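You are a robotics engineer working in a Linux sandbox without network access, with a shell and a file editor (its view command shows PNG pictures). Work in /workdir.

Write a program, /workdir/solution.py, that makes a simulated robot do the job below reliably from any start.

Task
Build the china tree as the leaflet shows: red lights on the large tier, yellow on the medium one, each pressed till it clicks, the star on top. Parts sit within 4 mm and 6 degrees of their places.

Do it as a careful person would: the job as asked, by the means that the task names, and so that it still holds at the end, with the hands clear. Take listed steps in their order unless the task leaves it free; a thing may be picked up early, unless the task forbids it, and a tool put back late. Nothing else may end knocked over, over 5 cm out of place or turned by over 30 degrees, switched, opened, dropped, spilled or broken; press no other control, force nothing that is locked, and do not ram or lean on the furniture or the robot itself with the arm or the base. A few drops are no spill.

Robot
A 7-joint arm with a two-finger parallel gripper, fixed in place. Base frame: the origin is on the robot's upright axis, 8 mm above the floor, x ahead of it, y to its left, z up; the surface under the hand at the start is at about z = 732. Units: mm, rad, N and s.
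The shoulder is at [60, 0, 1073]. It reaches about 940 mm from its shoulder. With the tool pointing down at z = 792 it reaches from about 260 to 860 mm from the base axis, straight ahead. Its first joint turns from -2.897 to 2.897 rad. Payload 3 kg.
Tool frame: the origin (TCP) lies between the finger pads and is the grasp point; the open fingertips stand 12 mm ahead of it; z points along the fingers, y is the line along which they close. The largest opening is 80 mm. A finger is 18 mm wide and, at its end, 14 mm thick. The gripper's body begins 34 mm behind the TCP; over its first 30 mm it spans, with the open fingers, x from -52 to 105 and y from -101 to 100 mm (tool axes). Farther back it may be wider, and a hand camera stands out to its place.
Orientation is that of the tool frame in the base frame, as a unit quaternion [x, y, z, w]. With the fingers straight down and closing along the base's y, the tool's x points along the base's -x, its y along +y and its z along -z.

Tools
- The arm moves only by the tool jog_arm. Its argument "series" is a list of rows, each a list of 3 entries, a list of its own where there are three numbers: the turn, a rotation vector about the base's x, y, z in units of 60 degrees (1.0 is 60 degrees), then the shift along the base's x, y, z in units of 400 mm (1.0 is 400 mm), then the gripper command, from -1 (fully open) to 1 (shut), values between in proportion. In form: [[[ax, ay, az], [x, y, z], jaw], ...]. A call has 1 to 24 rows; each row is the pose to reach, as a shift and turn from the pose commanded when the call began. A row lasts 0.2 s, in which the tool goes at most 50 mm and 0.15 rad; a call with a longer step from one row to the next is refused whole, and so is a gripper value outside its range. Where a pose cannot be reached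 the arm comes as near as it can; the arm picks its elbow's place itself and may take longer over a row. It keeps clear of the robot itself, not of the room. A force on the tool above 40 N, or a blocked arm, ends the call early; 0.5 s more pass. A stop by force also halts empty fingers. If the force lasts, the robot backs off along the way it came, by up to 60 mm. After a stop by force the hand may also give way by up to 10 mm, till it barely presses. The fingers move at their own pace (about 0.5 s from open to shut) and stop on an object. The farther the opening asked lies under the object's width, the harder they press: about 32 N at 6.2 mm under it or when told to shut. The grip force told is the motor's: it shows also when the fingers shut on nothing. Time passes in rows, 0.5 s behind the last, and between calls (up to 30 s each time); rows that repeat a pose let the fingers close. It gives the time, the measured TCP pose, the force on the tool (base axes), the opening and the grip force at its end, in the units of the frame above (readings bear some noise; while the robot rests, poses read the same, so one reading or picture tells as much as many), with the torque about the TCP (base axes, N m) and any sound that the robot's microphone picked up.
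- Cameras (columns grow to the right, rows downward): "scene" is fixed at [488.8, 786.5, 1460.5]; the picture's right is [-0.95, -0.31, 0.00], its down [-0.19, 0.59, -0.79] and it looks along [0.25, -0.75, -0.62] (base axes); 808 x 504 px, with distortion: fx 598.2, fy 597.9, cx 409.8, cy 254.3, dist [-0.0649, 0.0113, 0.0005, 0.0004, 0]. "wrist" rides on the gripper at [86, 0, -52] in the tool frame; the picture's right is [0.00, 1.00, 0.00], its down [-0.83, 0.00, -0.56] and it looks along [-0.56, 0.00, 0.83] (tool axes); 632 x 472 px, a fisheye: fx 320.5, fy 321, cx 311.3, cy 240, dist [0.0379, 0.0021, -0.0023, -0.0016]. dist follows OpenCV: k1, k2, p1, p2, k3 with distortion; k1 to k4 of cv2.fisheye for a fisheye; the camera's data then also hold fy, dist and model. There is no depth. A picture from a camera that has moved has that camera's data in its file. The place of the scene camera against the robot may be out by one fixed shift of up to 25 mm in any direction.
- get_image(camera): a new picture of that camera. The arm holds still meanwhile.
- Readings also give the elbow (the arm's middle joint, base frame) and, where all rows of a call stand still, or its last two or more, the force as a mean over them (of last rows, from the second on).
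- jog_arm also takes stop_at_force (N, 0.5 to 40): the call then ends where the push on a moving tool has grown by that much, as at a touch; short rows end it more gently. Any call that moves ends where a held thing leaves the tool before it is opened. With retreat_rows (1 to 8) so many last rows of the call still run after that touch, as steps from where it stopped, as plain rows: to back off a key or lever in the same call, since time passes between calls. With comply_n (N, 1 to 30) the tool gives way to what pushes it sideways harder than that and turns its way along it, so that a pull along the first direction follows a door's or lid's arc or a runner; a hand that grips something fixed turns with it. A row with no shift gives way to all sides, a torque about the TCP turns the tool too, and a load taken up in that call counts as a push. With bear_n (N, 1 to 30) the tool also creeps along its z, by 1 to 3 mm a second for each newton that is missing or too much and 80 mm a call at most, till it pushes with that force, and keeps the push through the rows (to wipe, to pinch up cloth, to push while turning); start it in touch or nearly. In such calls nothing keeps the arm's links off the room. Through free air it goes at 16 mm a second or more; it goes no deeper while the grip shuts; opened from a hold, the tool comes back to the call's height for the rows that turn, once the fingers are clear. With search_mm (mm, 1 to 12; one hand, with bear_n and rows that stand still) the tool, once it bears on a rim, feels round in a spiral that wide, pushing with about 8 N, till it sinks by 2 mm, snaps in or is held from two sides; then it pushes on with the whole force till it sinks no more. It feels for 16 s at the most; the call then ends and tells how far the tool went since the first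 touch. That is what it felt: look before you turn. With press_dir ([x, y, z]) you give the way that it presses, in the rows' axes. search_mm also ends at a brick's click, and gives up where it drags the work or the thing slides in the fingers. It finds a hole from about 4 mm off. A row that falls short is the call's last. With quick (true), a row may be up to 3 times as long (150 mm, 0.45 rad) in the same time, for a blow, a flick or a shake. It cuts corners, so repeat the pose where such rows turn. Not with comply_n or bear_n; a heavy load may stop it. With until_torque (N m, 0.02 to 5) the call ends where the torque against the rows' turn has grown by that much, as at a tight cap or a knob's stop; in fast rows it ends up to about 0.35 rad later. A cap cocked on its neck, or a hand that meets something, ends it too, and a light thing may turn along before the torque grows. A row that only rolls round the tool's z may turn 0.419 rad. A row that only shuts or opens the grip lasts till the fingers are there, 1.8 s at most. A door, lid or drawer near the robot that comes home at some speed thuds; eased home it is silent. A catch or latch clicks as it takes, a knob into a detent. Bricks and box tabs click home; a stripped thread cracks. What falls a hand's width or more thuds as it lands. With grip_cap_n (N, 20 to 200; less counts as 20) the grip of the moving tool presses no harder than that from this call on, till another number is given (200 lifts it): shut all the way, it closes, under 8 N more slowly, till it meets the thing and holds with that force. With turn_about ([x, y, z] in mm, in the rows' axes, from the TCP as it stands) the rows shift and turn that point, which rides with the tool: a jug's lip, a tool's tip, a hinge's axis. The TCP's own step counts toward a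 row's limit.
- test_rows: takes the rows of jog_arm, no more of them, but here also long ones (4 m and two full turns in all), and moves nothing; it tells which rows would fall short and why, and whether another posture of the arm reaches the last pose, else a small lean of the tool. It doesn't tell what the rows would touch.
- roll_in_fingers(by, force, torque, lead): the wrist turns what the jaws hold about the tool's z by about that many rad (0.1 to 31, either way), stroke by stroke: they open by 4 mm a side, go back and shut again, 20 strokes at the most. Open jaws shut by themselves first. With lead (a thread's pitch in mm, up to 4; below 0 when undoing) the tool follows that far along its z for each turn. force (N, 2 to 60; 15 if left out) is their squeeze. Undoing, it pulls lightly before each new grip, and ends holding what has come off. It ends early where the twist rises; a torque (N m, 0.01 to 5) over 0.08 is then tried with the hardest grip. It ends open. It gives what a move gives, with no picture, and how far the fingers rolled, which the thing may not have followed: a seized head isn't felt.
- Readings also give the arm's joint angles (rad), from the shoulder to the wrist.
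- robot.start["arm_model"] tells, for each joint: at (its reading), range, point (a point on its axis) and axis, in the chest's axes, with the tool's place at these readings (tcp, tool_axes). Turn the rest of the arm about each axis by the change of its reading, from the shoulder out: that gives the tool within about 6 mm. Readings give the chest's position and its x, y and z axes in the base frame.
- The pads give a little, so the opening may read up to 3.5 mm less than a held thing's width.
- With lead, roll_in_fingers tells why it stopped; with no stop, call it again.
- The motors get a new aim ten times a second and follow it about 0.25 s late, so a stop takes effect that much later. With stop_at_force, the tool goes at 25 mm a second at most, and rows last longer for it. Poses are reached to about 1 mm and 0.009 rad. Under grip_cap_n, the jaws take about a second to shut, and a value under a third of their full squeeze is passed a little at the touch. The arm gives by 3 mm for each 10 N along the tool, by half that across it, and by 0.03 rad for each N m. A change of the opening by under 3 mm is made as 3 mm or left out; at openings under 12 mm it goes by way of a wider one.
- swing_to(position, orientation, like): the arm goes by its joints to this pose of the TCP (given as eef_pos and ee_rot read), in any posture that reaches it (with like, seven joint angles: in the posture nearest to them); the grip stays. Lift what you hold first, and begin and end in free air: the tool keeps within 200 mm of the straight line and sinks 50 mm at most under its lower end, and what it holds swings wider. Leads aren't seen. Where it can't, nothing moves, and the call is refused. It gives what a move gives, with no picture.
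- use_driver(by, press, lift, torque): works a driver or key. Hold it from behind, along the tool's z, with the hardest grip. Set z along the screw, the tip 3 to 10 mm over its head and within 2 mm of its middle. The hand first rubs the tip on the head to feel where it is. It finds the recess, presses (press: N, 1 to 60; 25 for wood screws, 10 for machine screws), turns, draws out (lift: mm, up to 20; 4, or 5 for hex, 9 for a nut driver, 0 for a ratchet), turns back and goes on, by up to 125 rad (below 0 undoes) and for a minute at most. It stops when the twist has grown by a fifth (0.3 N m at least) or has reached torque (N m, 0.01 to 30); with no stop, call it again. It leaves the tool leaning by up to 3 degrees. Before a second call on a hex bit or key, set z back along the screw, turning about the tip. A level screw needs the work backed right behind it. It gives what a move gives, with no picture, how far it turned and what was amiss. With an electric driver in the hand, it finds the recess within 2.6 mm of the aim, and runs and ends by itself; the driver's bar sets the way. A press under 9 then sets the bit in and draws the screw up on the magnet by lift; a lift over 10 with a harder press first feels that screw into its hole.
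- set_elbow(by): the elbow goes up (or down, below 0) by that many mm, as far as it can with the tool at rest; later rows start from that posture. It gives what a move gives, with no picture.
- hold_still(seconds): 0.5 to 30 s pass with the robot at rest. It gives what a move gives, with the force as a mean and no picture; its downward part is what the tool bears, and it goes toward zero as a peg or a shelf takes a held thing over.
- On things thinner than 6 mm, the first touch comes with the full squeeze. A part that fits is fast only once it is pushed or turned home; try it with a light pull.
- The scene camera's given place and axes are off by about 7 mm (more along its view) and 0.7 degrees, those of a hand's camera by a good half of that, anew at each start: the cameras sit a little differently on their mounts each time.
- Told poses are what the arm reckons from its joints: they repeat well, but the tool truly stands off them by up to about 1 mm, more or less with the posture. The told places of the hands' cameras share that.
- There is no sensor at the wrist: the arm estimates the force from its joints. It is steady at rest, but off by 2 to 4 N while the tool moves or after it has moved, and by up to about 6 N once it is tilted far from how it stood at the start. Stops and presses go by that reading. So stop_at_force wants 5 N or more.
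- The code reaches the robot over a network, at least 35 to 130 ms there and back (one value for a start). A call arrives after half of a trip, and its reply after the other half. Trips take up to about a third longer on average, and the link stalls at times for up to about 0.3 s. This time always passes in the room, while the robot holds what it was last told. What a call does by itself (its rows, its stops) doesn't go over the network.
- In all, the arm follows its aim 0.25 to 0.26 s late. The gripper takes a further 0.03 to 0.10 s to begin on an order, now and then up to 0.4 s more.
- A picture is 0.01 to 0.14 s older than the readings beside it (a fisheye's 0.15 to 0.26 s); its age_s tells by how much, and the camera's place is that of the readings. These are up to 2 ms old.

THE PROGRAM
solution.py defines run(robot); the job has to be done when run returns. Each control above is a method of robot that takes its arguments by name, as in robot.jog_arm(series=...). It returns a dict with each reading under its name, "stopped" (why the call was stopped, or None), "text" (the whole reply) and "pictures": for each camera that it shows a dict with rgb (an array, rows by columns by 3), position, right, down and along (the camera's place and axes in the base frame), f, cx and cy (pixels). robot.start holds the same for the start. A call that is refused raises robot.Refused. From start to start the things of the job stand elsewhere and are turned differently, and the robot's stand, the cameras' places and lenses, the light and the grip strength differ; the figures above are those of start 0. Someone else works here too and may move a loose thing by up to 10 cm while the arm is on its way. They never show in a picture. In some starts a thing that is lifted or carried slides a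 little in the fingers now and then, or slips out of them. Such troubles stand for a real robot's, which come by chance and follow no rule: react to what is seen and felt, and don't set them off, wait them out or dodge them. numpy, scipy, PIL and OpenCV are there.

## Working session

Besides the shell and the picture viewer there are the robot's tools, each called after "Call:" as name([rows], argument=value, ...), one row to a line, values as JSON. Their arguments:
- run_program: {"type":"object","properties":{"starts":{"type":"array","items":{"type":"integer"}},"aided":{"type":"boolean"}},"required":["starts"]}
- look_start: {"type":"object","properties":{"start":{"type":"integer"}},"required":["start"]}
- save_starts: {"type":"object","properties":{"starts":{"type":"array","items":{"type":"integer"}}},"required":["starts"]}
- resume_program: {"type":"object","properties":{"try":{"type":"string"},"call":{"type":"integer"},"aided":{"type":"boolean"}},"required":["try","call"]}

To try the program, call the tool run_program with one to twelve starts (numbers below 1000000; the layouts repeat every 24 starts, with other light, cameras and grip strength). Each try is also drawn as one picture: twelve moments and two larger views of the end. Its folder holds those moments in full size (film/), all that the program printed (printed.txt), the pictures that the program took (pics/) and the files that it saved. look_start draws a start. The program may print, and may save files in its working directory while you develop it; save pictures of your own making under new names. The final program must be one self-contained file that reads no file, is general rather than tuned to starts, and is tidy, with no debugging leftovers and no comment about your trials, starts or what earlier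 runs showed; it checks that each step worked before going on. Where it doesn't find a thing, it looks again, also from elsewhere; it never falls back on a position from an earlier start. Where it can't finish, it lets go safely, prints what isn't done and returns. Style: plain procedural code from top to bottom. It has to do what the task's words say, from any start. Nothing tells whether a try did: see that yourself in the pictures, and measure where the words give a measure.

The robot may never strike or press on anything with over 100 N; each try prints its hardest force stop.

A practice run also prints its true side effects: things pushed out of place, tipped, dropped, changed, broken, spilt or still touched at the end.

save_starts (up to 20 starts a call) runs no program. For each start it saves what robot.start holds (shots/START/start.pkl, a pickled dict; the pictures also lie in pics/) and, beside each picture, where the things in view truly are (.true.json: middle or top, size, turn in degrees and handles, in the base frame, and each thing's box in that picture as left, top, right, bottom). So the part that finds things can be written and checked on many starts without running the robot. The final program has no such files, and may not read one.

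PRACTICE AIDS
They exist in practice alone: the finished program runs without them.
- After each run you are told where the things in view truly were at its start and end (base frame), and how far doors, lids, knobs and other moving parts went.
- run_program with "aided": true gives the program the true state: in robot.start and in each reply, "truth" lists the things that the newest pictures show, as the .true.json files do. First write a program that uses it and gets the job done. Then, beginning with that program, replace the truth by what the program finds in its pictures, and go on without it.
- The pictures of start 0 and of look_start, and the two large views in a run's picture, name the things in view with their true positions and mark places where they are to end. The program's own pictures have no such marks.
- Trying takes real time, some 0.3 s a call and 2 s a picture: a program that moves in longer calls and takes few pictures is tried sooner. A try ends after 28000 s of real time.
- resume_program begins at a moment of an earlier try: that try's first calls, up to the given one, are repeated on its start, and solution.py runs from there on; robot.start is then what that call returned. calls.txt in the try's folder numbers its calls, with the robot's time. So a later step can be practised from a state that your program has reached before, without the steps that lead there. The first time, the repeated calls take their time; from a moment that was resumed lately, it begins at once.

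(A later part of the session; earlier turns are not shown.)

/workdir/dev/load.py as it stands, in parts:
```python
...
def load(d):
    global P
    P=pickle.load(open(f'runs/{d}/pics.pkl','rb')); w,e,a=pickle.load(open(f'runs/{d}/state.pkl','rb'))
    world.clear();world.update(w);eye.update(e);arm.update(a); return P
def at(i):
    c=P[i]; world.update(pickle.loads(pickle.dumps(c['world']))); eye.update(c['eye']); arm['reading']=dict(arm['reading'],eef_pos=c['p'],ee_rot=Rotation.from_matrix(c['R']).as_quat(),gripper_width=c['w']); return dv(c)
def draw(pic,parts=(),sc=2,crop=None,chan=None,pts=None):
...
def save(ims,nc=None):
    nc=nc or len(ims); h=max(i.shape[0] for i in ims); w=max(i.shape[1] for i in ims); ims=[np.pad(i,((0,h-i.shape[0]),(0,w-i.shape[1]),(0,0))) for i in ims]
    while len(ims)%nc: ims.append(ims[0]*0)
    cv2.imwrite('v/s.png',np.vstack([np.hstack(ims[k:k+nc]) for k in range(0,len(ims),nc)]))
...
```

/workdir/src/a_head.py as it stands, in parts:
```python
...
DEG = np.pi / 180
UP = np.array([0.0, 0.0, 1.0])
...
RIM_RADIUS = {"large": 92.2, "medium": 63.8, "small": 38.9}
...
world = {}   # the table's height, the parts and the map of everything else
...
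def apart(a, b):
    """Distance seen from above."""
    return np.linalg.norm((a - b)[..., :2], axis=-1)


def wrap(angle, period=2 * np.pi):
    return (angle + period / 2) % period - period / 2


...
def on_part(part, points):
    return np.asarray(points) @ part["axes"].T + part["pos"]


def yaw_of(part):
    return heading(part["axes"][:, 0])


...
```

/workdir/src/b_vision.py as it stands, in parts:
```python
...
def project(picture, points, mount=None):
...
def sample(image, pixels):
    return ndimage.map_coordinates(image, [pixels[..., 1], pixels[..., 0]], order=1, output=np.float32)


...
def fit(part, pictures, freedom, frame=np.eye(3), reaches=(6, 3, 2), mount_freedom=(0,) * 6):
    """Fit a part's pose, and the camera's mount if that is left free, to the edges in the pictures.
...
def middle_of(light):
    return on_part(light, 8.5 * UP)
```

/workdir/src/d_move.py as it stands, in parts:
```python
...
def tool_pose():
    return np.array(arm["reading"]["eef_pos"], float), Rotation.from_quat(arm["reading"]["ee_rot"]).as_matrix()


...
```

Call:
run_program(starts=[8,10,11,12,13,14,16,17,18,19], aided=true)

```text
start 8: the program ran to its end; ended at 596 s after 381 calls; force stops 3, the hardest at 41 N; side effects: none; picture: runs/033_start8/film.png
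truly, at the start (base frame, mm): china tree plinth middle [482.0, 673.0, 780.0], turned 37.0 degrees; large tree tier middle [179.0, 794.0, 776.0], turned 143.0 degrees; medium tree tier middle [625.0, 558.0, 774.0], turned -38.0 degrees; small tree tier middle [777.0, 473.0, 779.0], turned 129.0 degrees; tree star middle [615.0, 374.0, 777.0], turned -38.0 degrees; red tree light middle [330.0, 632.0, 743.0], turned 106.0 degrees; red tree light middle [300.0, 471.0, 743.0], turned 174.0 degrees; red tree light middle [237.0, 557.0, 743.0], turned 25.0 degrees; red tree light middle [353.0, 548.0, 743.0], turned 144.0 degrees; yellow tree light middle [385.0, 491.0, 743.0], turned 19.0 degrees; yellow tree light middle [425.0, 242.0, 743.0], turned -61.0 degrees; yellow tree light middle [529.0, 317.0, 743.0], turned 137.0 degrees; yellow tree light middle [354.0, 400.0, 743.0], turned -100.0 degrees
truly, at the end (base frame, mm): china tree plinth middle [460.0, 637.0, 780.0], turned 37.0 degrees; large tree tier middle [460.0, 636.0, 810.0], turned -32.0 degrees; medium tree tier middle [625.0, 558.0, 774.0], turned -38.0 degrees; small tree tier middle [777.0, 473.0, 779.0], turned 129.0 degrees; tree star middle [615.0, 374.0, 777.0], turned -38.0 degrees; red tree light middle [481.0, 550.0, 804.0], turned -112.0 degrees; red tree light middle [547.0, 657.0, 805.0], turned -9.0 degrees; red tree light middle [440.0, 723.0, 805.0], turned 72.0 degrees; red tree light middle [374.0, 616.0, 810.0], turned -139.0 degrees; yellow tree light middle [385.0, 491.0, 743.0], turned 19.0 degrees; yellow tree light middle [425.0, 242.0, 743.0], turned -61.0 degrees; yellow tree light middle [529.0, 317.0, 743.0], turned 137.0 degrees; yellow tree light middle [354.0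, 400.0, 743.0], turned -100.0 degrees; china tree leaflet middle [412.0, 1023.0, 869.0], turned -38.0 degrees; drilled teak block middle [551.0, 424.0, 747.0], turned -38.0 degrees
the large tier with the red lights: a red light does not click
the large tier with the red lights: a red light does not click
the large tier with the red lights: a red light does not click
the large tier with the red lights: a red light does not click
Not done: the large tier with the red lights, the medium tier with the yellow lights, the small tier, the star

start 10: the program ran to its end; ended at 858 s after 575 calls; force stops 1, the hardest at 40 N; side effects: none; picture: runs/033_start10/film.png
truly, at the start (base frame, mm): china tree plinth middle [358.0, 638.0, 784.0], turned -42.0 degrees; large tree tier middle [136.0, 798.0, 780.0], turned 137.0 degrees; medium tree tier middle [541.0, 577.0, 778.0], turned -41.0 degrees; small tree tier middle [527.0, 253.0, 783.0], turned 42.0 degrees; tree star middle [495.0, 371.0, 781.0], turned -43.0 degrees; red tree light middle [678.0, 492.0, 747.0], turned 45.0 degrees; red tree light middle [243.0, 682.0, 747.0], turned 176.0 degrees; red tree light middle [707.0, 421.0, 747.0], turned -112.0 degrees; red tree light middle [190.0, 577.0, 747.0], turned 12.0 degrees; yellow tree light middle [608.0, 400.0, 747.0], turned -144.0 degrees; yellow tree light middle [410.0, 750.0, 747.0], turned 136.0 degrees; yellow tree light middle [268.0, 501.0, 747.0], turned 119.0 degrees; yellow tree light middle [245.0, 405.0, 747.0], turned 94.0 degrees
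truly, at the end (base frame, mm): large tree tier middle [358.0, 639.0, 814.0], turned 65.0 degrees; medium tree tier middle [358.0, 639.0, 870.0], turned -25.0 degrees; small tree tier middle [359.0, 638.0, 929.0], turned 65.0 degrees; tree star middle [359.0, 638.0, 991.0], turned -25.0 degrees; red tree light middle [275.0, 609.0, 808.0], turned -176.0 degrees; red tree light middle [328.0, 723.0, 808.0], turned 80.0 degrees; red tree light middle [442.0, 669.0, 808.0], turned 20.0 degrees; red tree light middle [388.0, 555.0, 808.0], turned -115.0 degrees; yellow tree light middle [414.0, 612.0, 866.0], turned 21.0 degrees; yellow tree light middle [302.0, 665.0, 866.0], turned 65.0 degrees; yellow tree light middle [332.0, 583.0, 866.0], turned -40.0 degrees; yellow tree light middle [384.0, 695.0, 867.0], turned 19.0 degrees; drilled teak block middle [435.0, 427.0, 751.0], turned -43.0 degrees
The tree is built.

start 11: the program ran to its end; ended at 871 s after 593 calls; force stops 1, the hardest at 40 N; side effects: none; picture: runs/033_start11/film.png
truly, at the start (base frame, mm): china tree plinth middle [600.0, -309.0, 779.0], turned -139.0 degrees; large tree tier middle [814.0, -87.0, 774.0], turned -95.0 degrees; medium tree tier middle [581.0, -563.0, 772.0], turned -138.0 degrees; small tree tier middle [353.0, -594.0, 777.0], turned 30.0 degrees; tree star middle [289.0, -431.0, 776.0], turned -133.0 degrees; red tree light middle [458.0, -407.0, 741.0], turned -96.0 degrees; red tree light middle [667.0, -404.0, 741.0], turned 75.0 degrees; red tree light middle [502.0, -157.0, 741.0], turned 117.0 degrees; red tree light middle [559.0, -198.0, 741.0], turned 66.0 degrees; yellow tree light middle [547.0, -131.0, 741.0], turned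 -144.0 degrees; yellow tree light middle [736.0, -445.0, 741.0], turned -74.0 degrees; yellow tree light middle [741.0, -380.0, 741.0], turned -62.0 degrees; yellow tree light middle [478.0, -688.0, 741.0], turned 32.0 degrees; drilled teak block middle [346.0, -371.0, 745.0], turned -133.0 degrees
truly, at the end (base frame, mm): large tree tier middle [600.0, -309.0, 808.0], turned -30.0 degrees; medium tree tier middle [600.0, -309.0, 864.0], turned -120.0 degrees; small tree tier middle [599.0, -310.0, 923.0], turned 61.0 degrees; tree star middle [599.0, -310.0, 986.0], turned -120.0 degrees; red tree light middle [514.0, -333.0, 802.0], turned -136.0 degrees; red tree light middle [624.0, -395.0, 802.0], turned -27.0 degrees; red tree light middle [576.0, -223.0, 802.0], turned 66.0 degrees; red tree light middle [686.0, -286.0, 802.0], turned -30.0 degrees; yellow tree light middle [569.0, -363.0, 860.0], turned -134.0 degrees; yellow tree light middle [631.0, -255.0, 860.0], turned 44.0 degrees; yellow tree light middle [546.0, -279.0, 860.0], turned -136.0 degrees; yellow tree light middle [654.0, -340.0, 860.0], turned -75.0 degrees
the large tier with the red lights: no room or reach to take a yellow light
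The tree is built.

start 12: the program ran to its end; ended at 398 s after 278 calls; force stops 0; side effects: none; picture: runs/033_start12/film.png
truly, at the start (base frame, mm): china tree plinth middle [693.0, 271.0, 782.0], turned -92.0 degrees; large tree tier middle [719.0, 592.0, 777.0], turned 122.0 degrees; medium tree tier middle [755.0, 88.0, 775.0], turned -98.0 degrees; small tree tier middle [829.0, -88.0, 780.0], turned 96.0 degrees; tree star middle [584.0, -22.0, 779.0], turned -92.0 degrees; red tree light middle [540.0, 12.0, 744.0], turned 172.0 degrees; red tree light middle [350.0, 123.0, 744.0], turned 177.0 degrees; red tree light middle [652.0, -106.0, 744.0], turned 88.0 degrees; red tree light middle [647.0, 72.0, 744.0], turned 79.0 degrees; yellow tree light middle [751.0, 385.0, 744.0], turned 24.0 degrees; yellow tree light middle [691.0, 402.0, 744.0], turned 98.0 degrees; yellow tree light middle [503.0, 168.0, 744.0], turned -12.0 degrees; yellow tree light middle [585.0, 331.0, 744.0], turned -119.0 degrees
truly, at the end (base frame, mm): china tree plinth middle [693.0, 271.0, 782.0], turned -92.0 degrees; large tree tier middle [398.0, 368.0, 777.0], turned 3.0 degrees; medium tree tier middle [755.0, 88.0, 775.0], turned -98.0 degrees; small tree tier middle [829.0, -88.0, 780.0], turned 96.0 degrees; tree star middle [584.0, -22.0, 779.0], turned -92.0 degrees; red tree light middle [540.0, 12.0, 744.0], turned 172.0 degrees; red tree light middle [350.0, 123.0, 744.0], turned 177.0 degrees; red tree light middle [652.0, -106.0, 744.0], turned 88.0 degrees; red tree light middle [332.0, 427.0, 776.0], turned 153.0 degrees; yellow tree light middle [751.0, 385.0, 744.0], turned 24.0 degrees; yellow tree light middle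 [691.0, 402.0, 744.0], turned 98.0 degrees; yellow tree light middle [503.0, 168.0, 744.0], turned -12.0 degrees; yellow tree light middle [585.0, 331.0, 744.0], turned -119.0 degrees; drilled teak block middle [587.0, 60.0, 748.0], turned -92.0 degrees
the large tier with the red lights: a red light is not where it was
the large tier with the red lights: a red light is not where it was
the large tier with the red lights: a red light is not where it was
the large tier with the red lights: a red light is not where it was
Not done: the large tier with the red lights, the medium tier with the yellow lights, the small tier, the star

start 13: the program ran to its end; ended at 1119 s after 767 calls; force stops 1, the hardest at 40 N; side effects: none; picture: runs/033_start13/film.png
truly, at the start (base frame, mm): china tree plinth middle [352.0, 634.0, 784.0], turned -44.0 degrees; large tree tier middle [43.0, 704.0, 779.0], turned -128.0 degrees; medium tree tier middle [598.0, 575.0, 777.0], turned -149.0 degrees; small tree tier middle [727.0, 439.0, 782.0], turned -13.0 degrees; tree star middle [503.0, 346.0, 781.0], turned -41.0 degrees; red tree light middle [656.0, 318.0, 747.0], turned -161.0 degrees; red tree light middle [316.0, 495.0, 747.0], turned -173.0 degrees; red tree light middle [202.0, 563.0, 747.0], turned -90.0 degrees; red tree light middle [401.0, 747.0, 747.0], turned 47.0 degrees; yellow tree light middle [263.0, 775.0, 747.0], turned -70.0 degrees; yellow tree light middle [494.0, 664.0, 747.0], turned 130.0 degrees; yellow tree light middle [238.0, 492.0, 747.0], turned -143.0 degrees; yellow tree light middle [293.0, 543.0, 747.0], turned -47.0 degrees
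truly, at the end (base frame, mm): china tree plinth middle [352.0, 634.0, 784.0], turned -44.0 degrees; large tree tier middle [352.0, 634.0, 813.0], turned -114.0 degrees; medium tree tier middle [352.0, 634.0, 869.0], turned -114.0 degrees; small tree tier middle [352.0, 634.0, 928.0], turned 21.0 degrees; tree star middle [353.0, 633.0, 991.0], turned -24.0 degrees; red tree light middle [268.0, 603.0, 807.0], turned -146.0 degrees; red tree light middle [435.0, 666.0, 808.0], turned 66.0 degrees; red tree light middle [383.0, 551.0, 808.0], turned -85.0 degrees; red tree light middle [320.0, 717.0, 808.0], turned 126.0 degrees; yellow tree light middle [295.0, 660.0, 866.0], turned 171.0 degrees; yellow tree light middle [326.0, 578.0, 866.0], turned -130.0 degrees; yellow tree light middle [408.0, 609.0, 866.0], turned -24.0 degrees; yellow tree light middle [377.0, 691.0, 866.0], turned 6.0 degrees; drilled teak block middle [441.0, 400.0, 750.0], turned -41.0 degrees
the large tier with the red lights: a light has slid in the fingers
The tree is built.

start 14: the program ran to its end; ended at 970 s after 624 calls; force stops 0; side effects: none; picture: runs/033_start14/film.png
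truly, at the start (base frame, mm): china tree plinth middle [486.0, 194.0, 794.0], turned 101.0 degrees; large tree tier middle [583.0, 489.0, 789.0], turned -52.0 degrees; medium tree tier middle [747.0, -46.0, 787.0], turned -87.0 degrees; small tree tier middle [627.0, -317.0, 792.0], turned -8.0 degrees; tree star middle [557.0, -164.0, 790.0], turned -87.0 degrees; red tree light middle [502.0, 55.0, 756.0], turned -12.0 degrees; red tree light middle [708.0, 158.0, 756.0], turned 57.0 degrees; red tree light middle [707.0, -194.0, 756.0], turned -104.0 degrees; red tree light middle [706.0, 96.0, 756.0], turned -34.0 degrees; yellow tree light middle [800.0, 110.0, 756.0], turned -84.0 degrees; yellow tree light middle [617.0, -70.0, 756.0], turned 48.0 degrees; yellow tree light middle [630.0, 73.0, 756.0], turned 140.0 degrees; yellow tree light middle [625.0, 21.0, 756.0], turned -122.0 degrees; drilled teak block middle [552.0, -82.0, 760.0], turned -87.0 degrees
truly, at the end (base frame, mm): china tree plinth middle [486.0, 194.0, 794.0], turned 101.0 degrees; large tree tier middle [487.0, 194.0, 823.0], turned -65.0 degrees; medium tree tier middle [488.0, 195.0, 879.0], turned -65.0 degrees; small tree tier middle [489.0, 195.0, 938.0], turned 25.0 degrees; tree star middle [489.0, 195.0, 1000.0], turned -66.0 degrees; red tree light middle [457.0, 111.0, 817.0], turned -37.0 degrees; red tree light middle [518.0, 278.0, 817.0], turned -14.0 degrees; red tree light middle [571.0, 164.0, 817.0], turned 25.0 degrees; red tree light middle [404.0, 225.0, 817.0], turned 166.0 degrees; yellow tree light middle [432.0, 169.0, 875.0], turned -126.0 degrees; yellow tree light middle [514.0, 139.0, 875.0], turned -33.0 degrees; yellow tree light middle [462.0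, 251.0, 875.0], turned 121.0 degrees; yellow tree light middle [544.0, 221.0, 875.0], turned 71.0 degrees
the medium tier with the yellow lights: a light has slid in the fingers
The tree is built.

start 16: the program ran to its end; ended at 1233 s after 803 calls; force stops 1, the hardest at 40 N; side effects: none; picture: runs/033_start16/film.png
truly, at the start (base frame, mm): china tree plinth middle [586.0, 120.0, 784.0], turned 87.0 degrees; large tree tier middle [622.0, 341.0, 779.0], turned 176.0 degrees; medium tree tier middle [713.0, -109.0, 777.0], turned 86.0 degrees; small tree tier middle [701.0, -271.0, 782.0], turned -104.0 degrees; tree star middle [566.0, -223.0, 780.0], turned -96.0 degrees; red tree light middle [371.0, -100.0, 746.0], turned 52.0 degrees; red tree light middle [719.0, 155.0, 746.0], turned -87.0 degrees; red tree light middle [616.0, -12.0, 746.0], turned 56.0 degrees; red tree light middle [861.0, -52.0, 746.0], turned -81.0 degrees; yellow tree light middle [486.0, -200.0, 746.0], turned -139.0 degrees; yellow tree light middle [660.0, -358.0, 746.0], turned 36.0 degrees; yellow tree light middle [530.0, 14.0, 746.0], turned -120.0 degrees; yellow tree light middle [941.0, -50.0, 746.0], turned -125.0 degrees
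truly, at the end (base frame, mm): large tree tier middle [587.0, 120.0, 813.0], turned -165.0 degrees; medium tree tier middle [587.0, 121.0, 869.0], turned 105.0 degrees; small tree tier middle [587.0, 121.0, 928.0], turned -75.0 degrees; tree star middle [587.0, 121.0, 990.0], turned -75.0 degrees; red tree light middle [510.0, 164.0, 807.0], turned 109.0 degrees; red tree light middle [664.0, 75.0, 807.0], turned -66.0 degrees; red tree light middle [543.0, 42.0, 808.0], turned 46.0 degrees; red tree light middle [631.0, 197.0, 807.0], turned 29.0 degrees; yellow tree light middle [527.0, 104.0, 865.0], turned -136.0 degrees; yellow tree light middle [603.0, 61.0, 865.0], turned -103.0 degrees; yellow tree light middle [571.0, 181.0, 865.0], turned 143.0 degrees; yellow tree light middle [647.0, 137.0, 865.0], turned 30.0 degrees
the large tier with the red lights: the large part slipped out of the fingers
the medium tier with the yellow lights: the yellow part slipped out of the fingers
the medium tier with the yellow lights: the hand was held up (None)
the medium tier with the yellow lights: the medium part does not go into its seat
the small tier: the small part slipped out of the fingers
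The tree is built.

start 17: the program ran to its end; ended at 1003 s after 698 calls; force stops 1, the hardest at 40 N; side effects: none; picture: runs/033_start17/film.png
truly, at the start (base frame, mm): china tree plinth middle [608.0, 326.0, 790.0], turned -96.0 degrees; large tree tier middle [573.0, 577.0, 786.0], turned -160.0 degrees; medium tree tier middle [783.0, 59.0, 784.0], turned 43.0 degrees; small tree tier middle [610.0, -168.0, 789.0], turned 1.0 degrees; tree star middle [601.0, -7.0, 787.0], turned -87.0 degrees; red tree light middle [813.0, -92.0, 753.0], turned 106.0 degrees; red tree light middle [491.0, 313.0, 753.0], turned 110.0 degrees; red tree light middle [406.0, 151.0, 753.0], turned -49.0 degrees; red tree light middle [518.0, 18.0, 753.0], turned 110.0 degrees; yellow tree light middle [410.0, 19.0, 753.0], turned 141.0 degrees; yellow tree light middle [775.0, 323.0, 753.0], turned 135.0 degrees; yellow tree light middle [389.0, 311.0, 753.0], turned 106.0 degrees; yellow tree light middle [469.0, 17.0, 753.0], turned -6.0 degrees; drilled teak block middle [597.0, 75.0, 757.0], turned -87.0 degrees
truly, at the end (base frame, mm): china tree plinth middle [608.0, 326.0, 790.0], turned -96.0 degrees; large tree tier middle [609.0, 326.0, 820.0], turned 119.0 degrees; medium tree tier middle [609.0, 326.0, 876.0], turned 29.0 degrees; small tree tier middle [609.0, 325.0, 935.0], turned 29.0 degrees; tree star middle [610.0, 325.0, 997.0], turned -61.0 degrees; red tree light middle [584.0, 240.0, 814.0], turned -85.0 degrees; red tree light middle [694.0, 301.0, 814.0], turned -8.0 degrees; red tree light middle [633.0, 411.0, 814.0], turned 36.0 degrees; red tree light middle [523.0, 350.0, 814.0], turned 148.0 degrees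; yellow tree light middle [554.0, 296.0, 872.0], turned -122.0 degrees; yellow tree light middle [579.0, 380.0, 872.0], turned 125.0 degrees; yellow tree light middle [663.0, 356.0, 872.0], turned -16.0 degrees; yellow tree light middle [639.0, 272.0, 872.0], turned 104.0 degrees; drilled teak block middle [597.0, 75.0, 757.0], turned -87.0 degrees
the medium tier with the yellow lights: the yellow part slipped out of the fingers
the medium tier with the yellow lights: the medium part does not go into its seat
The tree is built.

start 18: the program ran to its end; ended at 306 s after 213 calls; force stops 0; side effects: none; picture: runs/033_start18/film.png
truly, at the start (base frame, mm): china tree plinth middle [437.0, 232.0, 775.0], turned 16.0 degrees; large tree tier middle [513.0, 529.0, 771.0], turned 77.0 degrees; medium tree tier middle [741.0, 61.0, 769.0], turned 148.0 degrees; small tree tier middle [673.0, -180.0, 774.0], turned -96.0 degrees; tree star middle [542.0, -110.0, 772.0], turned -86.0 degrees; red tree light middle [493.0, -124.0, 738.0], turned 76.0 degrees; red tree light middle [595.0, 174.0, 738.0], turned 122.0 degrees; red tree light middle [472.0, 20.0, 738.0], turned -109.0 degrees; red tree light middle [335.0, 81.0, 738.0], turned 45.0 degrees; yellow tree light middle [620.0, 324.0, 738.0], turned 145.0 degrees; yellow tree light middle [413.0, -12.0, 738.0], turned 158.0 degrees; yellow tree light middle [400.0, 100.0, 738.0], turned 82.0 degrees; yellow tree light middle [591.0, 4.0, 738.0], turned -113.0 degrees
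truly, at the end (base frame, mm): china tree plinth middle [437.0, 232.0, 775.0], turned 16.0 degrees; large tree tier middle [330.0, 467.0, 771.0], turned 106.0 degrees; medium tree tier middle [741.0, 61.0, 769.0], turned 148.0 degrees; small tree tier middle [673.0, -180.0, 774.0], turned -96.0 degrees; tree star middle [542.0, -110.0, 772.0], turned -86.0 degrees; red tree light middle [493.0, -124.0, 738.0], turned 76.0 degrees; red tree light middle [253.0, 510.0, 770.0], turned 112.0 degrees; red tree light middle [472.0, 20.0, 738.0], turned -109.0 degrees; red tree light middle [371.0, 544.0, 770.0], turned -30.0 degrees; yellow tree light middle [620.0, 324.0, 738.0], turned 145.0 degrees; yellow tree light middle [413.0, -12.0, 738.0], turned 158.0 degrees; yellow tree light middle [400.0, 100.0, 738.0], turned 82.0 degrees; yellow tree light middle [591.0, 4.0, 738.0], turned -113.0 degrees
the large tier with the red lights: no room or reach to take a red light
the large tier with the red lights: no room or reach to take a red light
the large tier with the red lights: no room or reach to take a red light
the large tier with the red lights: no room or reach to take a red light
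Not done: the large tier with the red lights, the medium tier with the yellow lights, the small tier, the star

start 19: the program ran to its end; ended at 852 s after 583 calls; force stops 0; side effects: none; picture: runs/033_start19/film.png
truly, at the start (base frame, mm): china tree plinth middle [724.0, 182.0, 780.0], turned -99.0 degrees; large tree tier middle [642.0, 442.0, 776.0], turned 28.0 degrees; medium tree tier middle [818.0, -18.0, 774.0], turned 68.0 degrees; small tree tier middle [817.0, -255.0, 779.0], turned -128.0 degrees; tree star middle [570.0, -183.0, 777.0], turned -86.0 degrees; red tree light middle [468.0, 287.0, 743.0], turned -102.0 degrees; red tree light middle [657.0, 19.0, 743.0], turned 28.0 degrees; red tree light middle [422.0, 121.0, 743.0], turned 78.0 degrees; red tree light middle [613.0, -245.0, 743.0], turned 136.0 degrees; yellow tree light middle [615.0, 74.0, 743.0], turned 93.0 degrees; yellow tree light middle [500.0, 84.0, 743.0], turned -17.0 degrees; yellow tree light middle [603.0, 166.0, 743.0], turned 45.0 degrees; yellow tree light middle [481.0, -143.0, 743.0], turned -39.0 degrees
truly, at the end (base frame, mm): china tree plinth middle [724.0, 182.0, 780.0], turned -99.0 degrees; large tree tier middle [725.0, 183.0, 810.0], turned -74.0 degrees; medium tree tier middle [726.0, 183.0, 866.0], turned 106.0 degrees; small tree tier middle [727.0, 182.0, 925.0], turned -74.0 degrees; tree star middle [727.0, 182.0, 987.0], turned -75.0 degrees; red tree light middle [647.0, 226.0, 804.0], turned 178.0 degrees; red tree light middle [803.0, 139.0, 804.0], turned -116.0 degrees; red tree light middle [768.0, 260.0, 804.0], turned 20.0 degrees; red tree light middle [682.0, 104.0, 804.0], turned -164.0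 degrees; yellow tree light middle [786.0, 200.0, 862.0], turned 60.0 degrees; yellow tree light middle [709.0, 242.0, 862.0], turned 21.0 degrees; yellow tree light middle [666.0, 165.0, 862.0], turned -91.0 degrees; yellow tree light middle [743.0, 123.0, 862.0], turned -118.0 degrees; china tree leaflet middle [930.0, 419.0, 869.0], turned -85.0 degrees
The tree is built.
```

```bash
cd /workdir && c() { grep -v -e ' pic ' -e travel -e put_away | sed 's/  */ /g' | cut -c1-140; }; grep -B14 -m1 'does not click' runs/033_start8/log.txt | c; echo; grep -B4 -m1 'not where' runs/033_start12/log.txt | sed 's/  */ /g' | cut -c1-140; echo;  grep -B7 -m1 'into its seat' runs/033_start17/log.txt | c; echo; grep -B7 -m1 'held up (None' runs/033_start16/log.txt | c;  grep -B7 -m1 'into its seat' runs/033_start16/log.txt | c; for s in 13 14; do echo; grep -B9 -m1 'has slid' runs/033_start$s/log.txt | c; done
```

```text
 223 press_home red@[548.7 657.8 794.4]/-3.2/0.3 large@[461.7 638. 770. ]/-77.2/0.3
 229 measure large@[462. 638. 770.1]/-77.2/0.2 -> 0.34 q0.82 true[-0.1 -0. 0.9] y-32.0 t0
 231 feel_down 841.19 4 -> 0.81 
 232 * None [522.9, 651.3, 841.7] [1.4, 0.1, 14.9] 38.5 lar809/0 red809/2
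 233 * None [522.8, 650.7, 839.3] [2.3, 6.1, 15.6] 38.2 lar809/0 red807/2
 234 * None stopped in row 2: the force on [521.4, 649.0, 844.4] [0.7, -0.3, 2.5] 38.5 lar810/0 red807/2
 235 * None [523.9, 651.1, 841.9] [0.7, -0.7, 18.1] 44.4 lar809/0 red807/1
 236 * None [524.0, 650.4, 839.3] [8.7, 9.8, 17.3] 43.5 lar809/0 red807/1
 237 * None [523.2, 650.5, 845.6] [7.3, 3.3, 15.2] 43.5 lar810/0 red807/1
 238 * None [524.5, 649.7, 838.9] [7.7, 9.1, 20.0] 43.5 lar809/0 red806/0
 239 * None [523.6, 650.3, 845.4] [7.0, 1.6, 20.2] 43.5 lar810/0 red806/1
 240 * None stopped in row 3: the force on [523.7, 650.0, 845.4] [-0.4, -1.2, 3.5] 44.4 lar810/0 red806/1
 242 !! press_home red@[548.7 657.8 794.4]/-3.2/0.3 large@[461.7 638. 770. ]/-77.2/0.3 Trouble('a red light does not click')

 118 take_lying red@[541.2 21.5 744.6]/-100.0/90.0
 118 move_aside red@[541.2 21.5 744.6]/-100.0/90.0
 122 travel pose[534.2 13.6 750.7] q[ 0. 0.2 0. 2.5 -0. 0.4 -3. ] c12.1 -> None 
 124 pic 24
 124 !! refind red@[541.2 21.5 744.6]/-100.0/90.0 Trouble('a red light is not where it was')

 546 ~~ in hand jog_arm medium [2.2 0. 0.4] 26.0 3 39.0
 547 feel_down 907.48 12 9 2.00 -> 5.12 
 551 feel_down 907.48 12 9 2.00 -> 5.32 
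 555 feel_down 907.48 12 9 2.00 -> 4.62 
 559 feel_down 907.48 12 9 2.00 -> 5.12 
 563 feel_down 907.48 12 9 2.00 -> 3.82 
 566 feel_down 907.48 12 9 2.00 -> 23.32 
 567 !! peck [603.1 324.8 907.5] 20.00 Trouble('the medium part does not go into its seat')

 423 feel_down 755.86 3 -> 0.34 
 425 grasp yellow@[945.3 -42.7 747. ]/-124.0/90.0 [938.7 -48.7 755.9] 46 37 -> True 
 425 lay_down yellow@[945.3 -42.7 747.3]/-124.0/90.0
 427 * None the held thing left the tool; [771.0, -318.2, 836.0] [-2.2, -9.1, -1.1] 0.0
 427 survey 
 617 feel_down 897.68 12 9 2.00 -> 4.32 
 621 feel_down 897.68 12 9 2.00 -> 5.12 
 625 feel_down 897.68 12 9 2.00 -> 4.32 
 629 feel_down 897.68 12 9 2.00 -> 3.72 
 633 feel_down 897.68 12 9 2.00 -> 3.82 
 637 feel_down 897.68 12 9 2.00 -> 4.92 
 641 feel_down 897.68 12 9 2.00 -> 4.72 
 642 !! peck [590.8 120.4 897.7] 20.00 Trouble('the medium part does not go into its seat')

 297 feel_down 777.64 0 -> 0.86 
 303 push -2.7/1 -2.1/3 -1.8/5 -1.7/7 -0.7/10 
 305 check_held red@[ 38.4 607. 800.3]/-124.8/0.2 -> 0.06 q0.31 true[-2.4 -4. -9.8] y123.0 t65
 307 push -24.9/-0 
 307 feel_down 777.57 0 -> 0.33 
 312 push -0.4/0 -0.4/3 -0.3/6 -0.3/10 
 314 check_held red@[ 41.5 613.3 800.1]/-124.8/0.3 -> inf q0.26 true[-2.5 -4.3 -9.6] y123.0 t66
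 314 !! start_in_socket red@[659.4 304.2 746.9]/-60.0/90.0 large@[ 43.8 523.6 740.8]/2.8/0.0 Trouble('a light has slid in the fingers')

 417 refind yellow@[718.3 -73.1 756.6]/68.0/90.0 -> True q0.46 true[-1.5 -0.8 -0.6] y-21.0 t90
 419 feel_down 765.17 3 -> 0.23 
 421 grasp yellow@[718.3 -73.1 756.6]/68.0/90.0 [723.2 -61. 765.2] 22 12.40 -> True 
 421 start_in_socket yellow@[718.3 -73.1 756.8]/68.0/90.0 medium@[345.7 410.3 750.4]/55.6/0.0
 426 measure medium@[344.7 408.1 750.4]/55.4/0.0 -> 2.51 q0.85 true[-0.7 -0.1 -0.4] y-34.0 t0
 426 check_held yellow@[396. 375.6 873.7]/160.5/0.1 -> inf q0.29 true[ 0. -0.6 -0.2] y-3.0 t1
 426 !! start_in_socket yellow@[718.3 -73.1 756.8]/68.0/90.0 medium@[345.7 410.3 750.4]/55.6/0.0 Trouble('a light has slid in the fingers')
```

```bash
cd /workdir && c() { grep -v -e travel -e put_away | sed 's/  */ /g' | cut -c1-140; }; for s in 17 16; do grep -A12 -m1 'seat_tier medium' runs/033_start$s/log.txt | c | tail -7; grep -A3 -m1 'fit medium' runs/033_start$s/log.txt | c; echo; done; awk '$1>=268 && $1<=297' runs/033_start13/log.txt | c; grep -B3 'held up' runs/033_start16/log.txt | cut -c1-200 | head -5
```

```text
 500 pic 65
 500 measure medium@[307.5 449.5 746.1]/60.2/0.1 -> 1.48 q0.85 true[0.5 0.4 0.9] y60.0 t0
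 502 feel_down 815.12 0 -> 0.48 
 503 grasp medium@[307.5 449.5 746.1]/60.2/0.1 [307.5 449.5 815.1] 59 39 -> True 
 508 pic 66
 508 fit medium@[607.8 326.2 875.9]/25.5/4.4 q0.87 true[-1.6 0.1 -2.8] y26.0 t0 
 511 feel_down 907.48 12 9 2.00 -> 3.92 
 508 fit medium@[607.8 326.2 875.9]/25.5/4.4 q0.87 true[-1.6 0.1 -2.8] y26.0 t0 
 511 feel_down 907.48 12 9 2.00 -> 3.92 
 515 feel_down 907.48 12 9 2.00 -> 4.82 
 519 feel_down 907.48 12 9 2.00 -> 3.52 

 558 pic 75
 558 measure medium@[425.4 361.8 739.7]/135.6/0.4 -> 1.35 q0.81 true[-0.2 0.1 0.3] y136.0 t0
 560 feel_down 808.73 0 -> 0.27 
 561 grasp medium@[425.4 361.8 739.7]/135.6/0.4 [425.6 361.6 808.7] 59 39 -> True 
 566 pic 76
 566 fit medium@[587.2 120. 872.9]/103.0/4.5 q0.75 true[ 2.7 0.2 -2.8] y103.0 t0 
 569 feel_down 897.68 12 9 2.00 -> 5.62 
 566 fit medium@[587.2 120. 872.9]/103.0/4.5 q0.75 true[ 2.7 0.2 -2.8] y103.0 t0 
 569 feel_down 897.68 12 9 2.00 -> 5.62 
 573 feel_down 897.68 12 9 2.00 -> 4.82 
 577 feel_down 897.68 12 9 2.00 -> 5.12 

 273 * None [47.5, 618.7, 775.8] [4.3, 0.6, 11.3] 10.9 red773/65
 274 push -0.3/-1 0.8/1 0.8/4 1.4/7 1.7/6 2.4/11 
 276 pic 34
 276 check_held red@[ 40.3 612.1 801.8]/-124.8/0.3 -> 2.14 q0.37 true[ -1.3 -4. -10.3] y123.0 t65
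 278 push -24.9/-1 
 278 feel_down 777.60 0 -> 0.40 
 283 push -0.6/-0 -0.6/4 -0.6/7 -0.5/10 
 285 pic 35
 285 check_held red@[ 39.1 612.2 800.1]/-124.8/0.2 -> 0.19 q0.34 true[ -2.1 -4.2 -10.6] y123.0 t65
 287 push -25.6/-2 
 288 feel_down 777.40 0 -> 3.20 
 293 push -4.7/3 -4.7/5 -4.6/10 -4.6/11 
 295 pic 36
 295 check_held red@[ 36.1 608.5 799.1]/-124.8/0.3 -> 0.23 q0.37 true[-2.1 -4.5 -9.6] y123.0 t65
 297 push -24.4/-4 
 297 feel_down 777.64 0 -> 0.86 
 427    !! travel pose[ 505.7 -409.1  756.9] q[-0.6  0.9 -0.   1.4 -0.4  1.5 -0.5] c3.2 Trouble('the yellow part slipped out of the fingers')
 427 put_away 
 427 survey 
 428  !! travel pose[ 559.1   32.5 1090.8] q[ 0.1 -0.4  0.   2.6 -0.   0.3 -3.1] c1.2 Trouble('the hand was held up (None)')
```

```bash
cd /workdir && awk '$1>=255 && $1<=272' runs/033_start13/log.txt | grep -v travel | sed 's/  */ /g' | cut -c1-140
cat > /tmp/t.py <<'E'
exec(open('dev/load.py').read())
import re,os
def stem_of(light, picture):
    along = np.arange(-20, 7, 0.2)
    strips = (on_part(light, np.outer(along, UP)) + np.multiply.outer([[-1.2, 1.2], [-4.8, 4.8]], tool_pose()[1][:, 1])[:, :, None])
    seen = sample(picture[light["kind"]], project(picture, strips)).mean(1)
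    return along[np.cumsum(seen - 0.65, 1).argmin(1)]
E={}; ims=[]
for f in sorted(glob.glob('runs/03[1-3]*/log.txt')):
    run=f.split('/')[1]; load(run); last=None; o=[]
    for l in open(f):
        m=re.search(r' pic (\d+)',l)
        if m: last=int(m.group(1))
        elif ' fit ' in l:
            pic=at(last); t=[world[k] for k in RIM_RADIUS if world[k]['state']=='held'][0]
            T=[x for x in P[last]['truth'] if t['kind'] in x['name']][0]; c=T['centre']-UP*{'large':39,'medium':37,'small':42}[t['kind']]
            for name,fr,re_ in (('none',None,None),('flat6',(3,3,3,0,0,3),(6,3,2)),('flat14',(3,3,3,0,0,3),(14,6,3,2)),('stiff',(1,1,1,.1,.1,1),(6,3,2))):
                g,_,q=fit(t,[pic],fr,reaches=re_) if fr else (t,0,1)
                E.setdefault((t['kind'],name),[]).append((apart(g['pos'],c),abs(g['pos'][2]-c[2]),abs(wrap(yaw_of(g)-T['yaw']*DEG,45*DEG))/DEG,-q))
        elif 'check_held' in l or 'stem_showing' in l:
            pic=at(last); L=[x for x in world['lights'] if x['state']=='held'][0]; e,s=stem_of(L,pic)
            o.append(f"{s:.1f}/{s-e:.1f}" if 'check' in l else f"({s-e:.1f})")
    print(run[4:],' '.join(o))
for k,v in E.items(): print(k,np.mean(v,0),np.max(v,0))
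E
python /tmp/t.py
```

```text
 256 pic 32
 256 check_held red@[ 40.3 610.8 804.4]/-124.8/0.3 -> 4.14 q0.31 true[-2.3 -3.7 -6.9] y116.0 t55
 258 push -25.3/-3 
 258 feel_down 780.90 0 -> 0.10 
 263 push -0.7/-0 -0.7/4 -0.1/7 -0.1/10 
 265 pic 33
 265 check_held red@[ 39.1 608.7 801.1]/-124.8/0.3 -> 1.16 q0.31 true[-2.1 -3.7 -7.6] y118.0 t58
 267 push -24.9/-4 
 267 feel_down 779.74 0 -> 0.06 
start1 0.4/10.6 (5.6) 0.6/10.6 (4.8) 0.2/10.4 (4.4) 0.4/10.4 (5.0) 1.4/11.0 (5.0) 0.8/10.8 (12.0) 1.6/10.4 (5.0) 6.8/17.6 (8.2)
start2 1.0/10.4 (5.0) 0.4/10.4 (4.8)
start3 0.2/10.4 (5.2) 0.6/10.6 (5.6) 0.6/10.4 (5.0)
start4 
start5 -0.6/10.8 (4.8) 0.4/10.2 (10.0) 0.8/10.6 (4.0) -0.2/10.4 (3.0) 0.8/10.6 (4.4) -1.6/10.4 (5.6) -0.4/10.8 (8.2) -1.4/10.8 (6.8)
start6 -0.4/10.6 (5.4) 0.8/10.6 (5.4) 0.2/10.8 (8.6) 0.4/10.0 (3.8) 1.0/10.8 (5.8) 0.4/11.0 (5.4) 1.8/12.2 (5.8) -0.0/10.4 (5.4)
start12 -0.8/10.4 (5.4) 0.6/10.8 (5.0)
start15 -0.4/10.2 (5.0) 1.0/11.0 (9.6) -0.2/10.2 (3.0) 1.4/11.4 (9.4) -0.0/10.6 (6.4) 1.0/11.0 (5.0) 0.6/10.4 (5.4) 6.8/19.0 (4.8)
start16 -0.2/10.4 (5.8) 0.2/10.6 (5.4) 0.2/10.8 (10.8) -0.4/11.0 (4.8) 3.2/13.4 (6.4) 0.2/10.4 (6.2)
start2 1.2/10.4 (4.8) 6.8/16.4 (7.6) 1.2/10.4 (5.2) -0.0/10.4 (4.2) 6.8/16.6 (11.4) 0.4/10.6 (5.0) -0.2/10.6 (4.6) 1.0/10.6 (5.4)
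start4 -0.0/10.4 (5.0) 1.2/10.8 (1.8) 0.4/11.2 (5.2) -0.4/10.6 (4.2) 0.2/10.6 (6.6) 1.2/10.8 (6.6) 0.8/10.4 (0.8) 1.0/10.6 (6.4)
start7 1.6/10.8 (5.4) 6.8/17.0 (7.2) 5.6/16.8 (4.8) 1.2/10.8 (7.4) -0.0/10.4 (5.4) 1.0/11.2 (10.8) 1.0/10.8 (2.2) 0.6/10.6 (4.8)
start8 6.8/16.2 (11.0) 0.8/10.4 (3.0) 6.8/17.6 (5.6) 0.8/10.4 (7.4) 6.8/15.6 (11.6) 0.6/10.2 (4.6) 4.4/14.4 (5.2) 1.2/10.6 (4.6)
start9 -0.0/10.4 (1.8) 0.2/10.4 (5.0) -0.6/10.4 (5.2) 6.8/17.6 (5.2) 4.0/14.4 (9.4) -0.2/10.4 (5.2) -0.2/10.2 (6.4) -0.2/10.4 (5.4)
start10 0.2/10.4 (5.4) 0.2/10.6 (12.2) 0.4/10.8 (8.4) 1.0/11.0 (11.8) 6.8/17.2 (5.4) 0.4/10.6 (5.8) 0.8/10.4 (5.2) 0.8/10.2 (4.8)
start11 0.2/10.8 (8.4) 6.8/16.2 (10.4) 6.8/16.8 (11.0) 6.8/17.0 (5.0) 0.4/10.4 (5.4) 0.6/10.4 (5.6) 0.4/10.2 (5.2) 6.8/17.6 (11.6)
start12 1.0/10.4 (4.8)
start13 -0.4/10.4 (6.2) 0.2/10.4 (5.4) -1.2/10.4 0.2/10.2 -0.0/9.4 6.8/16.0 6.8/17.2 6.8/16.2 6.8/15.8 6.8/16.0 6.8/12.8 6.8/15.8 6.8/0.0 6.8/0.0 6.8/0.0 6.8/0.0 6.8/0.0 0.6/10.8 (4.6) 0.4/11.2 (5.2) 0.2/10.6 (5.6) -0.4/10.6 (5.4) 0.4/10.4 (7.6) -0.2/10.8 (5.8)
start14 0.8/11.6 (5.8) 0.8/10.8 (10.2) 0.4/11.0 (7.2) -0.0/11.2 (1.6) 1.4/11.6 (6.0) 0.4/11.0 (3.8) -0.2/11.2 6.8/16.2 (7.0) 1.2/10.6 (4.8)
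start16 0.6/10.4 (5.0) 6.8/18.4 (8.6) 0.6/10.6 (3.4) 0.8/10.6 (1.6) 4.4/15.2 (6.0) -0.0/11.0 (6.0) -0.0/11.0 (4.6) 5.2/15.4 (-0.4)
start17 1.0/11.0 (5.0) 1.4/11.0 (4.0) 1.2/10.8 (7.4) 1.2/10.8 (7.2) 0.8/10.8 (5.4) 0.4/10.8 (6.8) -1.0/10.2 (2.2) 0.4/11.0 (4.0)
start18 1.0/10.4 (5.0) 6.8/18.2 (11.4)
start19 4.4/15.0 (5.2) 0.8/11.6 (5.8) -0.4/10.4 (7.2) 3.8/13.8 (5.4) 1.0/10.6 (5.2) 1.0/10.6 (5.6) 0.6/10.0 (5.2) 4.2/13.8 3.2/14.2 4.0/14.2 (5.8)
start8 -0.4/10.0 (11.4) -0.2/10.4 (6.2) -0.4/11.0 (6.2) 1.0/10.8 (4.6)
('large', 'none') [ 0.65  0.49  0.4  -1.  ] [ 1.81  0.94  1.52 -1.  ]
('large', 'flat6') [ 0.61  0.35  0.36 -0.89] [ 1.24  0.75  1.67 -0.66]
('large', 'flat14') [ 0.61  0.35  0.36 -0.88] [ 1.24  0.75  1.67 -0.66]
('large', 'stiff') [ 0.59  0.39  0.37 -0.89] [ 1.24  1.1   1.67 -0.67]
('medium', 'none') [ 0.67  0.81  0.78 -1.  ] [ 1.75  2.92  4.11 -1.  ]
('medium', 'flat6') [ 0.55  0.44  0.43 -0.82] [ 1.02  1.16  0.82 -0.67]
('medium', 'flat14') [ 0.55  0.45  0.43 -0.82] [ 1.02  1.16  0.82 -0.67]
('medium', 'stiff') [ 0.54  0.43  0.43 -0.82] [ 1.03  1.14  0.77 -0.67]
('small', 'none') [ 0.84  0.39  1.25 -1.  ] [ 1.94  0.91  7.55 -1.  ]
('small', 'flat6') [ 0.68  0.38  0.39 -1.  ] [ 1.5   0.86  0.95 -0.97]
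('small', 'flat14') [ 0.68  0.37  0.39 -1.  ] [ 1.5   0.86  0.94 -0.97]
('small', 'stiff') [ 0.69  0.37  0.37 -1.  ] [ 1.5   0.87  0.94 -0.97]
```

```bash
cd /workdir && awk '$1>=212 && $1<=255' runs/033_start13/log.txt | grep -v -e travel -e feel_down -e 'push -2[45]' | sed 's/  */ /g' | cut -c1-130; grep -B12 -A3 'stem_showing' runs/033_start19/log.txt | tail -17 | grep -e push -e check -e meas| grep -v 'push -2[45]' | sed 's/  */ /g' | cut -c1-130
cat > /tmp/t.py <<'E'
exec(open('dev/load.py').read())
import re,os
def stem_of(light, picture):
    along, aside = np.arange(-20, 8, 0.2), np.arange(-8, 8, 0.2)
    points = on_part(light, np.outer(along, UP))[:, None] + np.outer(aside, tool_pose()[1][:, 1])
    seen = sample(picture[light["kind"]], project(picture, points)) > 0.7
    width = 0.2 * seen.sum(1)
    return [along[np.cumsum(np.sign(width - step)).argmin()] for step in (3, 9)]
A=[];B=[]
for f in sorted(glob.glob('runs/03[1-3]*/log.txt')):
    run=f.split('/')[1]; load(run); last=None; o=[]
    for l in open(f):
        m=re.search(r' pic (\d+)',l)
        if m: last=int(m.group(1))
        elif 'check_held' in l or 'stem_showing' in l:
            pic=at(last); L=[x for x in world['lights'] if x['state']=='held'][0]; e,s=stem_of(L,pic)
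            T=min([x for x in P[last]['truth'] if L['kind'] in x['name']],key=lambda x:np.linalg.norm(x['centre']-middle_of(L)))
            if 'check' in l:
                A.append((s-e,s-T['centre'][2]+middle_of(L)[2]))
                if abs(s-e-10.2)>0.7 or T['tilt']>3: o.append(f"{last}:{s:.1f}/{s-e:.1f}t{T['tilt']}")
            else:
                B.append(s-e)
                if abs(s-e-5)>1.5: o.append(f"({last}:{s-e:.1f})")
    if o: print(run,' '.join(o))
print(np.percentile(A,[10,50,90],axis=0).T,np.percentile(B,[0,10,50,90,100]))
E
python /tmp/t.py
```

```text
 212 push -0.8/1 -0.8/4 -0.7/8 -0.7/10 
 214 pic 28
 214 check_held red@[ 41.6 613.2 800.3]/-124.8/0.3 -> 0.04 q0.40 true[-1.6 -3.2 -1.8] y103.0 t24
 223 push 0.1/-2 0.5/-0 2.2/0 2.3/3 2.8/8 2.9/10 
 225 pic 29
 225 check_held red@[ 36.7 608.1 800.9]/-124.8/0.3 -> 1.08 q0.31 true[-1.7 -3.1 -1.4] y105.0 t28
 233 push -0.8/-2 -0.8/2 -0.7/7 -0.4/8 0.7/10 
 235 pic 30
 235 check_held red@[ 37.7 612.3 801.6]/-124.8/0.3 -> 1.60 q0.31 true[-1.6 -3.2 -3.1] y106.0 t35
 242 push -0.8/-2 -0.8/2 -0.7/6 -0.4/8 
 244 pic 31
 244 check_held red@[ 37.1 610.8 800.9]/-124.8/0.3 -> 0.79 q0.37 true[-2.1 -2.7 -3.4] y107.0 t37
 253 * None [44.7, 614.8, 780.5] [-1.0, -4.7, 13.2] 10.9 red778/55
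 254 push -0.9/2 -0.9/4 -0.8/8 0.1/9 2.3/10 3.0/9 3.0/13 
 457 check_held yellow@[481. 284.2 795.4]/129.6/0.2 -> 0.82 q0.54 true[-0. -0.2 0.1] y-97.0 t1
 464 push 0.3/0 0.3/4 0.3/8 0.3/13 
 466 check_held yellow@[482.4 283.8 796.7]/129.5/0.2 -> 0.04 q0.63 true[-0.5 -0.8 -0.2] y-97.0 t1
 475 push 0.3/-1 0.6/3 2.5/1 4.1/4 4.9/4 4.9/1 
031_start1 23:7.8/17.6t3 (24:12.2) 39:7.8/17.4t1 (49:12.6) 53:7.8/18.6t1 (54:9.0)
031_start5 (19:3.0) (22:1.4) (27:3.4) (44:7.8) (51:8.2) (56:6.6)
031_start6 20:0.2/11.0t2 (25:3.4)
032_start12 39:0.8/11.0t1 (40:0.6)
032_start15 (17:8.4) (22:0.4) 26:1.2/11.0t1
032_start16 (22:11.4) 26:-0.4/11.0t1 (27:2.2) (42:0.2)
032_start2 (16:8.4) 20:1.0/13.4t2 39:7.8/17.4t0 (40:12.4) 43:7.8/17.8t0 (44:13.0) 48:7.8/18.4t1
032_start4 (28:1.8) 32:0.6/11.2t1 (55:6.6) (62:1.0)
032_start7 27:7.8/18.0t1 (28:8.0) (38:8.4) 56:1.0/11.0t1 (62:2.6)
032_start8 (13:11.8) 15:0.8/12.2t1 18:0.4/11.2t1 (24:8.0) (73:12.6)
032_start9 (15:3.2) (53:7.8)
033_start10 (28:9.8) (46:13.4)
033_start11 15:7.8/17.2t1 (16:11.0) (19:0.6) 23:7.8/18.0t0
033_start13 26:0.4/9.8t19 27:7.8/23.4t23 28:7.8/24.0t24 29:7.8/24.0t28 30:7.8/24.6t35 31:7.8/25.4t37 32:7.8/13.8t55 33:7.8/17.0t58 34:7.8/16.2t65 35:7.8/27.8t65 36:7.8/27.8t65 37:7.8/27.8t65 38:7.8/27.8t66 (48:11.2) 52:0.4/11.0t0 (79:8.4)
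033_start14 20:0.8/11.6t1 24:7.8/18.4t1 (25:8.6) 29:-0.2/11.0t0 (30:1.4) 48:0.6/11.0t0 53:-0.2/11.0t1 (63:8.6) (68:12.6)
033_start16 (25:9.6) (29:1.6) (34:1.4) 66:-0.0/11.0t1 (73:0.4)
033_start17 (18:1.8) 22:7.8/17.4t1 (23:8.0) (27:8.8) (59:2.2)
033_start18 25:7.8/19.4t0 (26:12.2)
033_start19 16:0.8/11.6t2 (21:10.4) 24:1.0/11.0t1
033_start8 (14:0.4) 16:-0.2/12.6t0 19:-0.2/11.2t2 24:1.2/11.0t1
[[10.2  10.6  17.5 ]
 [ 0.17  0.8   7.96]] [ 0.2   2.48  5.4   9.18 13.4 ]
```

```bash
cd /workdir && awk '$1>=170 && $1<=211' runs/033_start13/log.txt | grep -v -e travel -e feel_down -e 'push -2[45]' -e ' pic ' | sed 's/  */ /g' | cut -c1-130
cat > /tmp/t.py <<'E'
exec(open('dev/load.py').read())
ims=[];im2=[]
for run,i in (('031_start1',23),('031_start1',24),('032_start2',39),('033_start13',24),('033_start13',26),('033_start13',28),('033_start13',33),('032_start15',22)):
    load(run); pic=at(i); L=[l for l in world['lights'] if l['state']=='held'][0]
    u=project(pic,L['pos']).astype(int); crop=(u[0]-35,u[1]-55,u[0]+35,u[1]+95)
    pts=on_part(L,np.outer([-10,0,8,27],UP))
    ims.append(draw(pic,[],2.5,crop,pts=pts)); im2.append(draw(pic,[],2.5,crop,L['kind'],pts=pts))
save(ims+im2,8)
E
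python /tmp/t.py
```

```text
 173 measure large@[ 43.2 523. 740.8]/2.5/0.0 -> 1.03 q0.95 true[-0.2 -1. -0.8] y-132.0 t0
 173 check_held red@[ 38.7 612.4 864.7]/-124.8/0.3 -> 1.19 q0.40 true[-1.7 -3.4 -0.2] y101.0 t0
 180 * None [45.1, 619.5, 789.6] [-0.5, -4.8, 11.2] 10.9 red783/1
 181 push -0.3/-2 -0.3/1 -0.3/3 -0.2/8 -0.2/11 
 183 check_held red@[ 39.6 612. 800.2]/-124.8/0.2 -> 0.40 q0.57 true[-2.6 -2.9 -0.7] y101.0 t1
 190 * None [44.9, 619.2, 788.5] [2.0, -5.1, 11.9] 10.9 red782/18
 191 push -0.6/-1 -0.3/2 -0.3/5 0.2/8 0.5/12 
 193 check_held red@[ 39. 613.5 801.1]/-124.8/0.3 -> 0.93 q0.54 true[-1. -3.5 -1.6] y102.0 t19
 202 * None [43.5, 616.0, 784.9] [0.9, -1.2, 13.7] 10.9 red779/23
 203 push -0.5/0 0.8/1 1.2/3 1.5/6 1.7/9 2.7/10 3.2/14 
 205 check_held red@[ 38.4 610.1 801. ]/-124.8/0.3 -> 1.12 q0.40 true[-1.4 -3. -1.5] y103.0 t23
```

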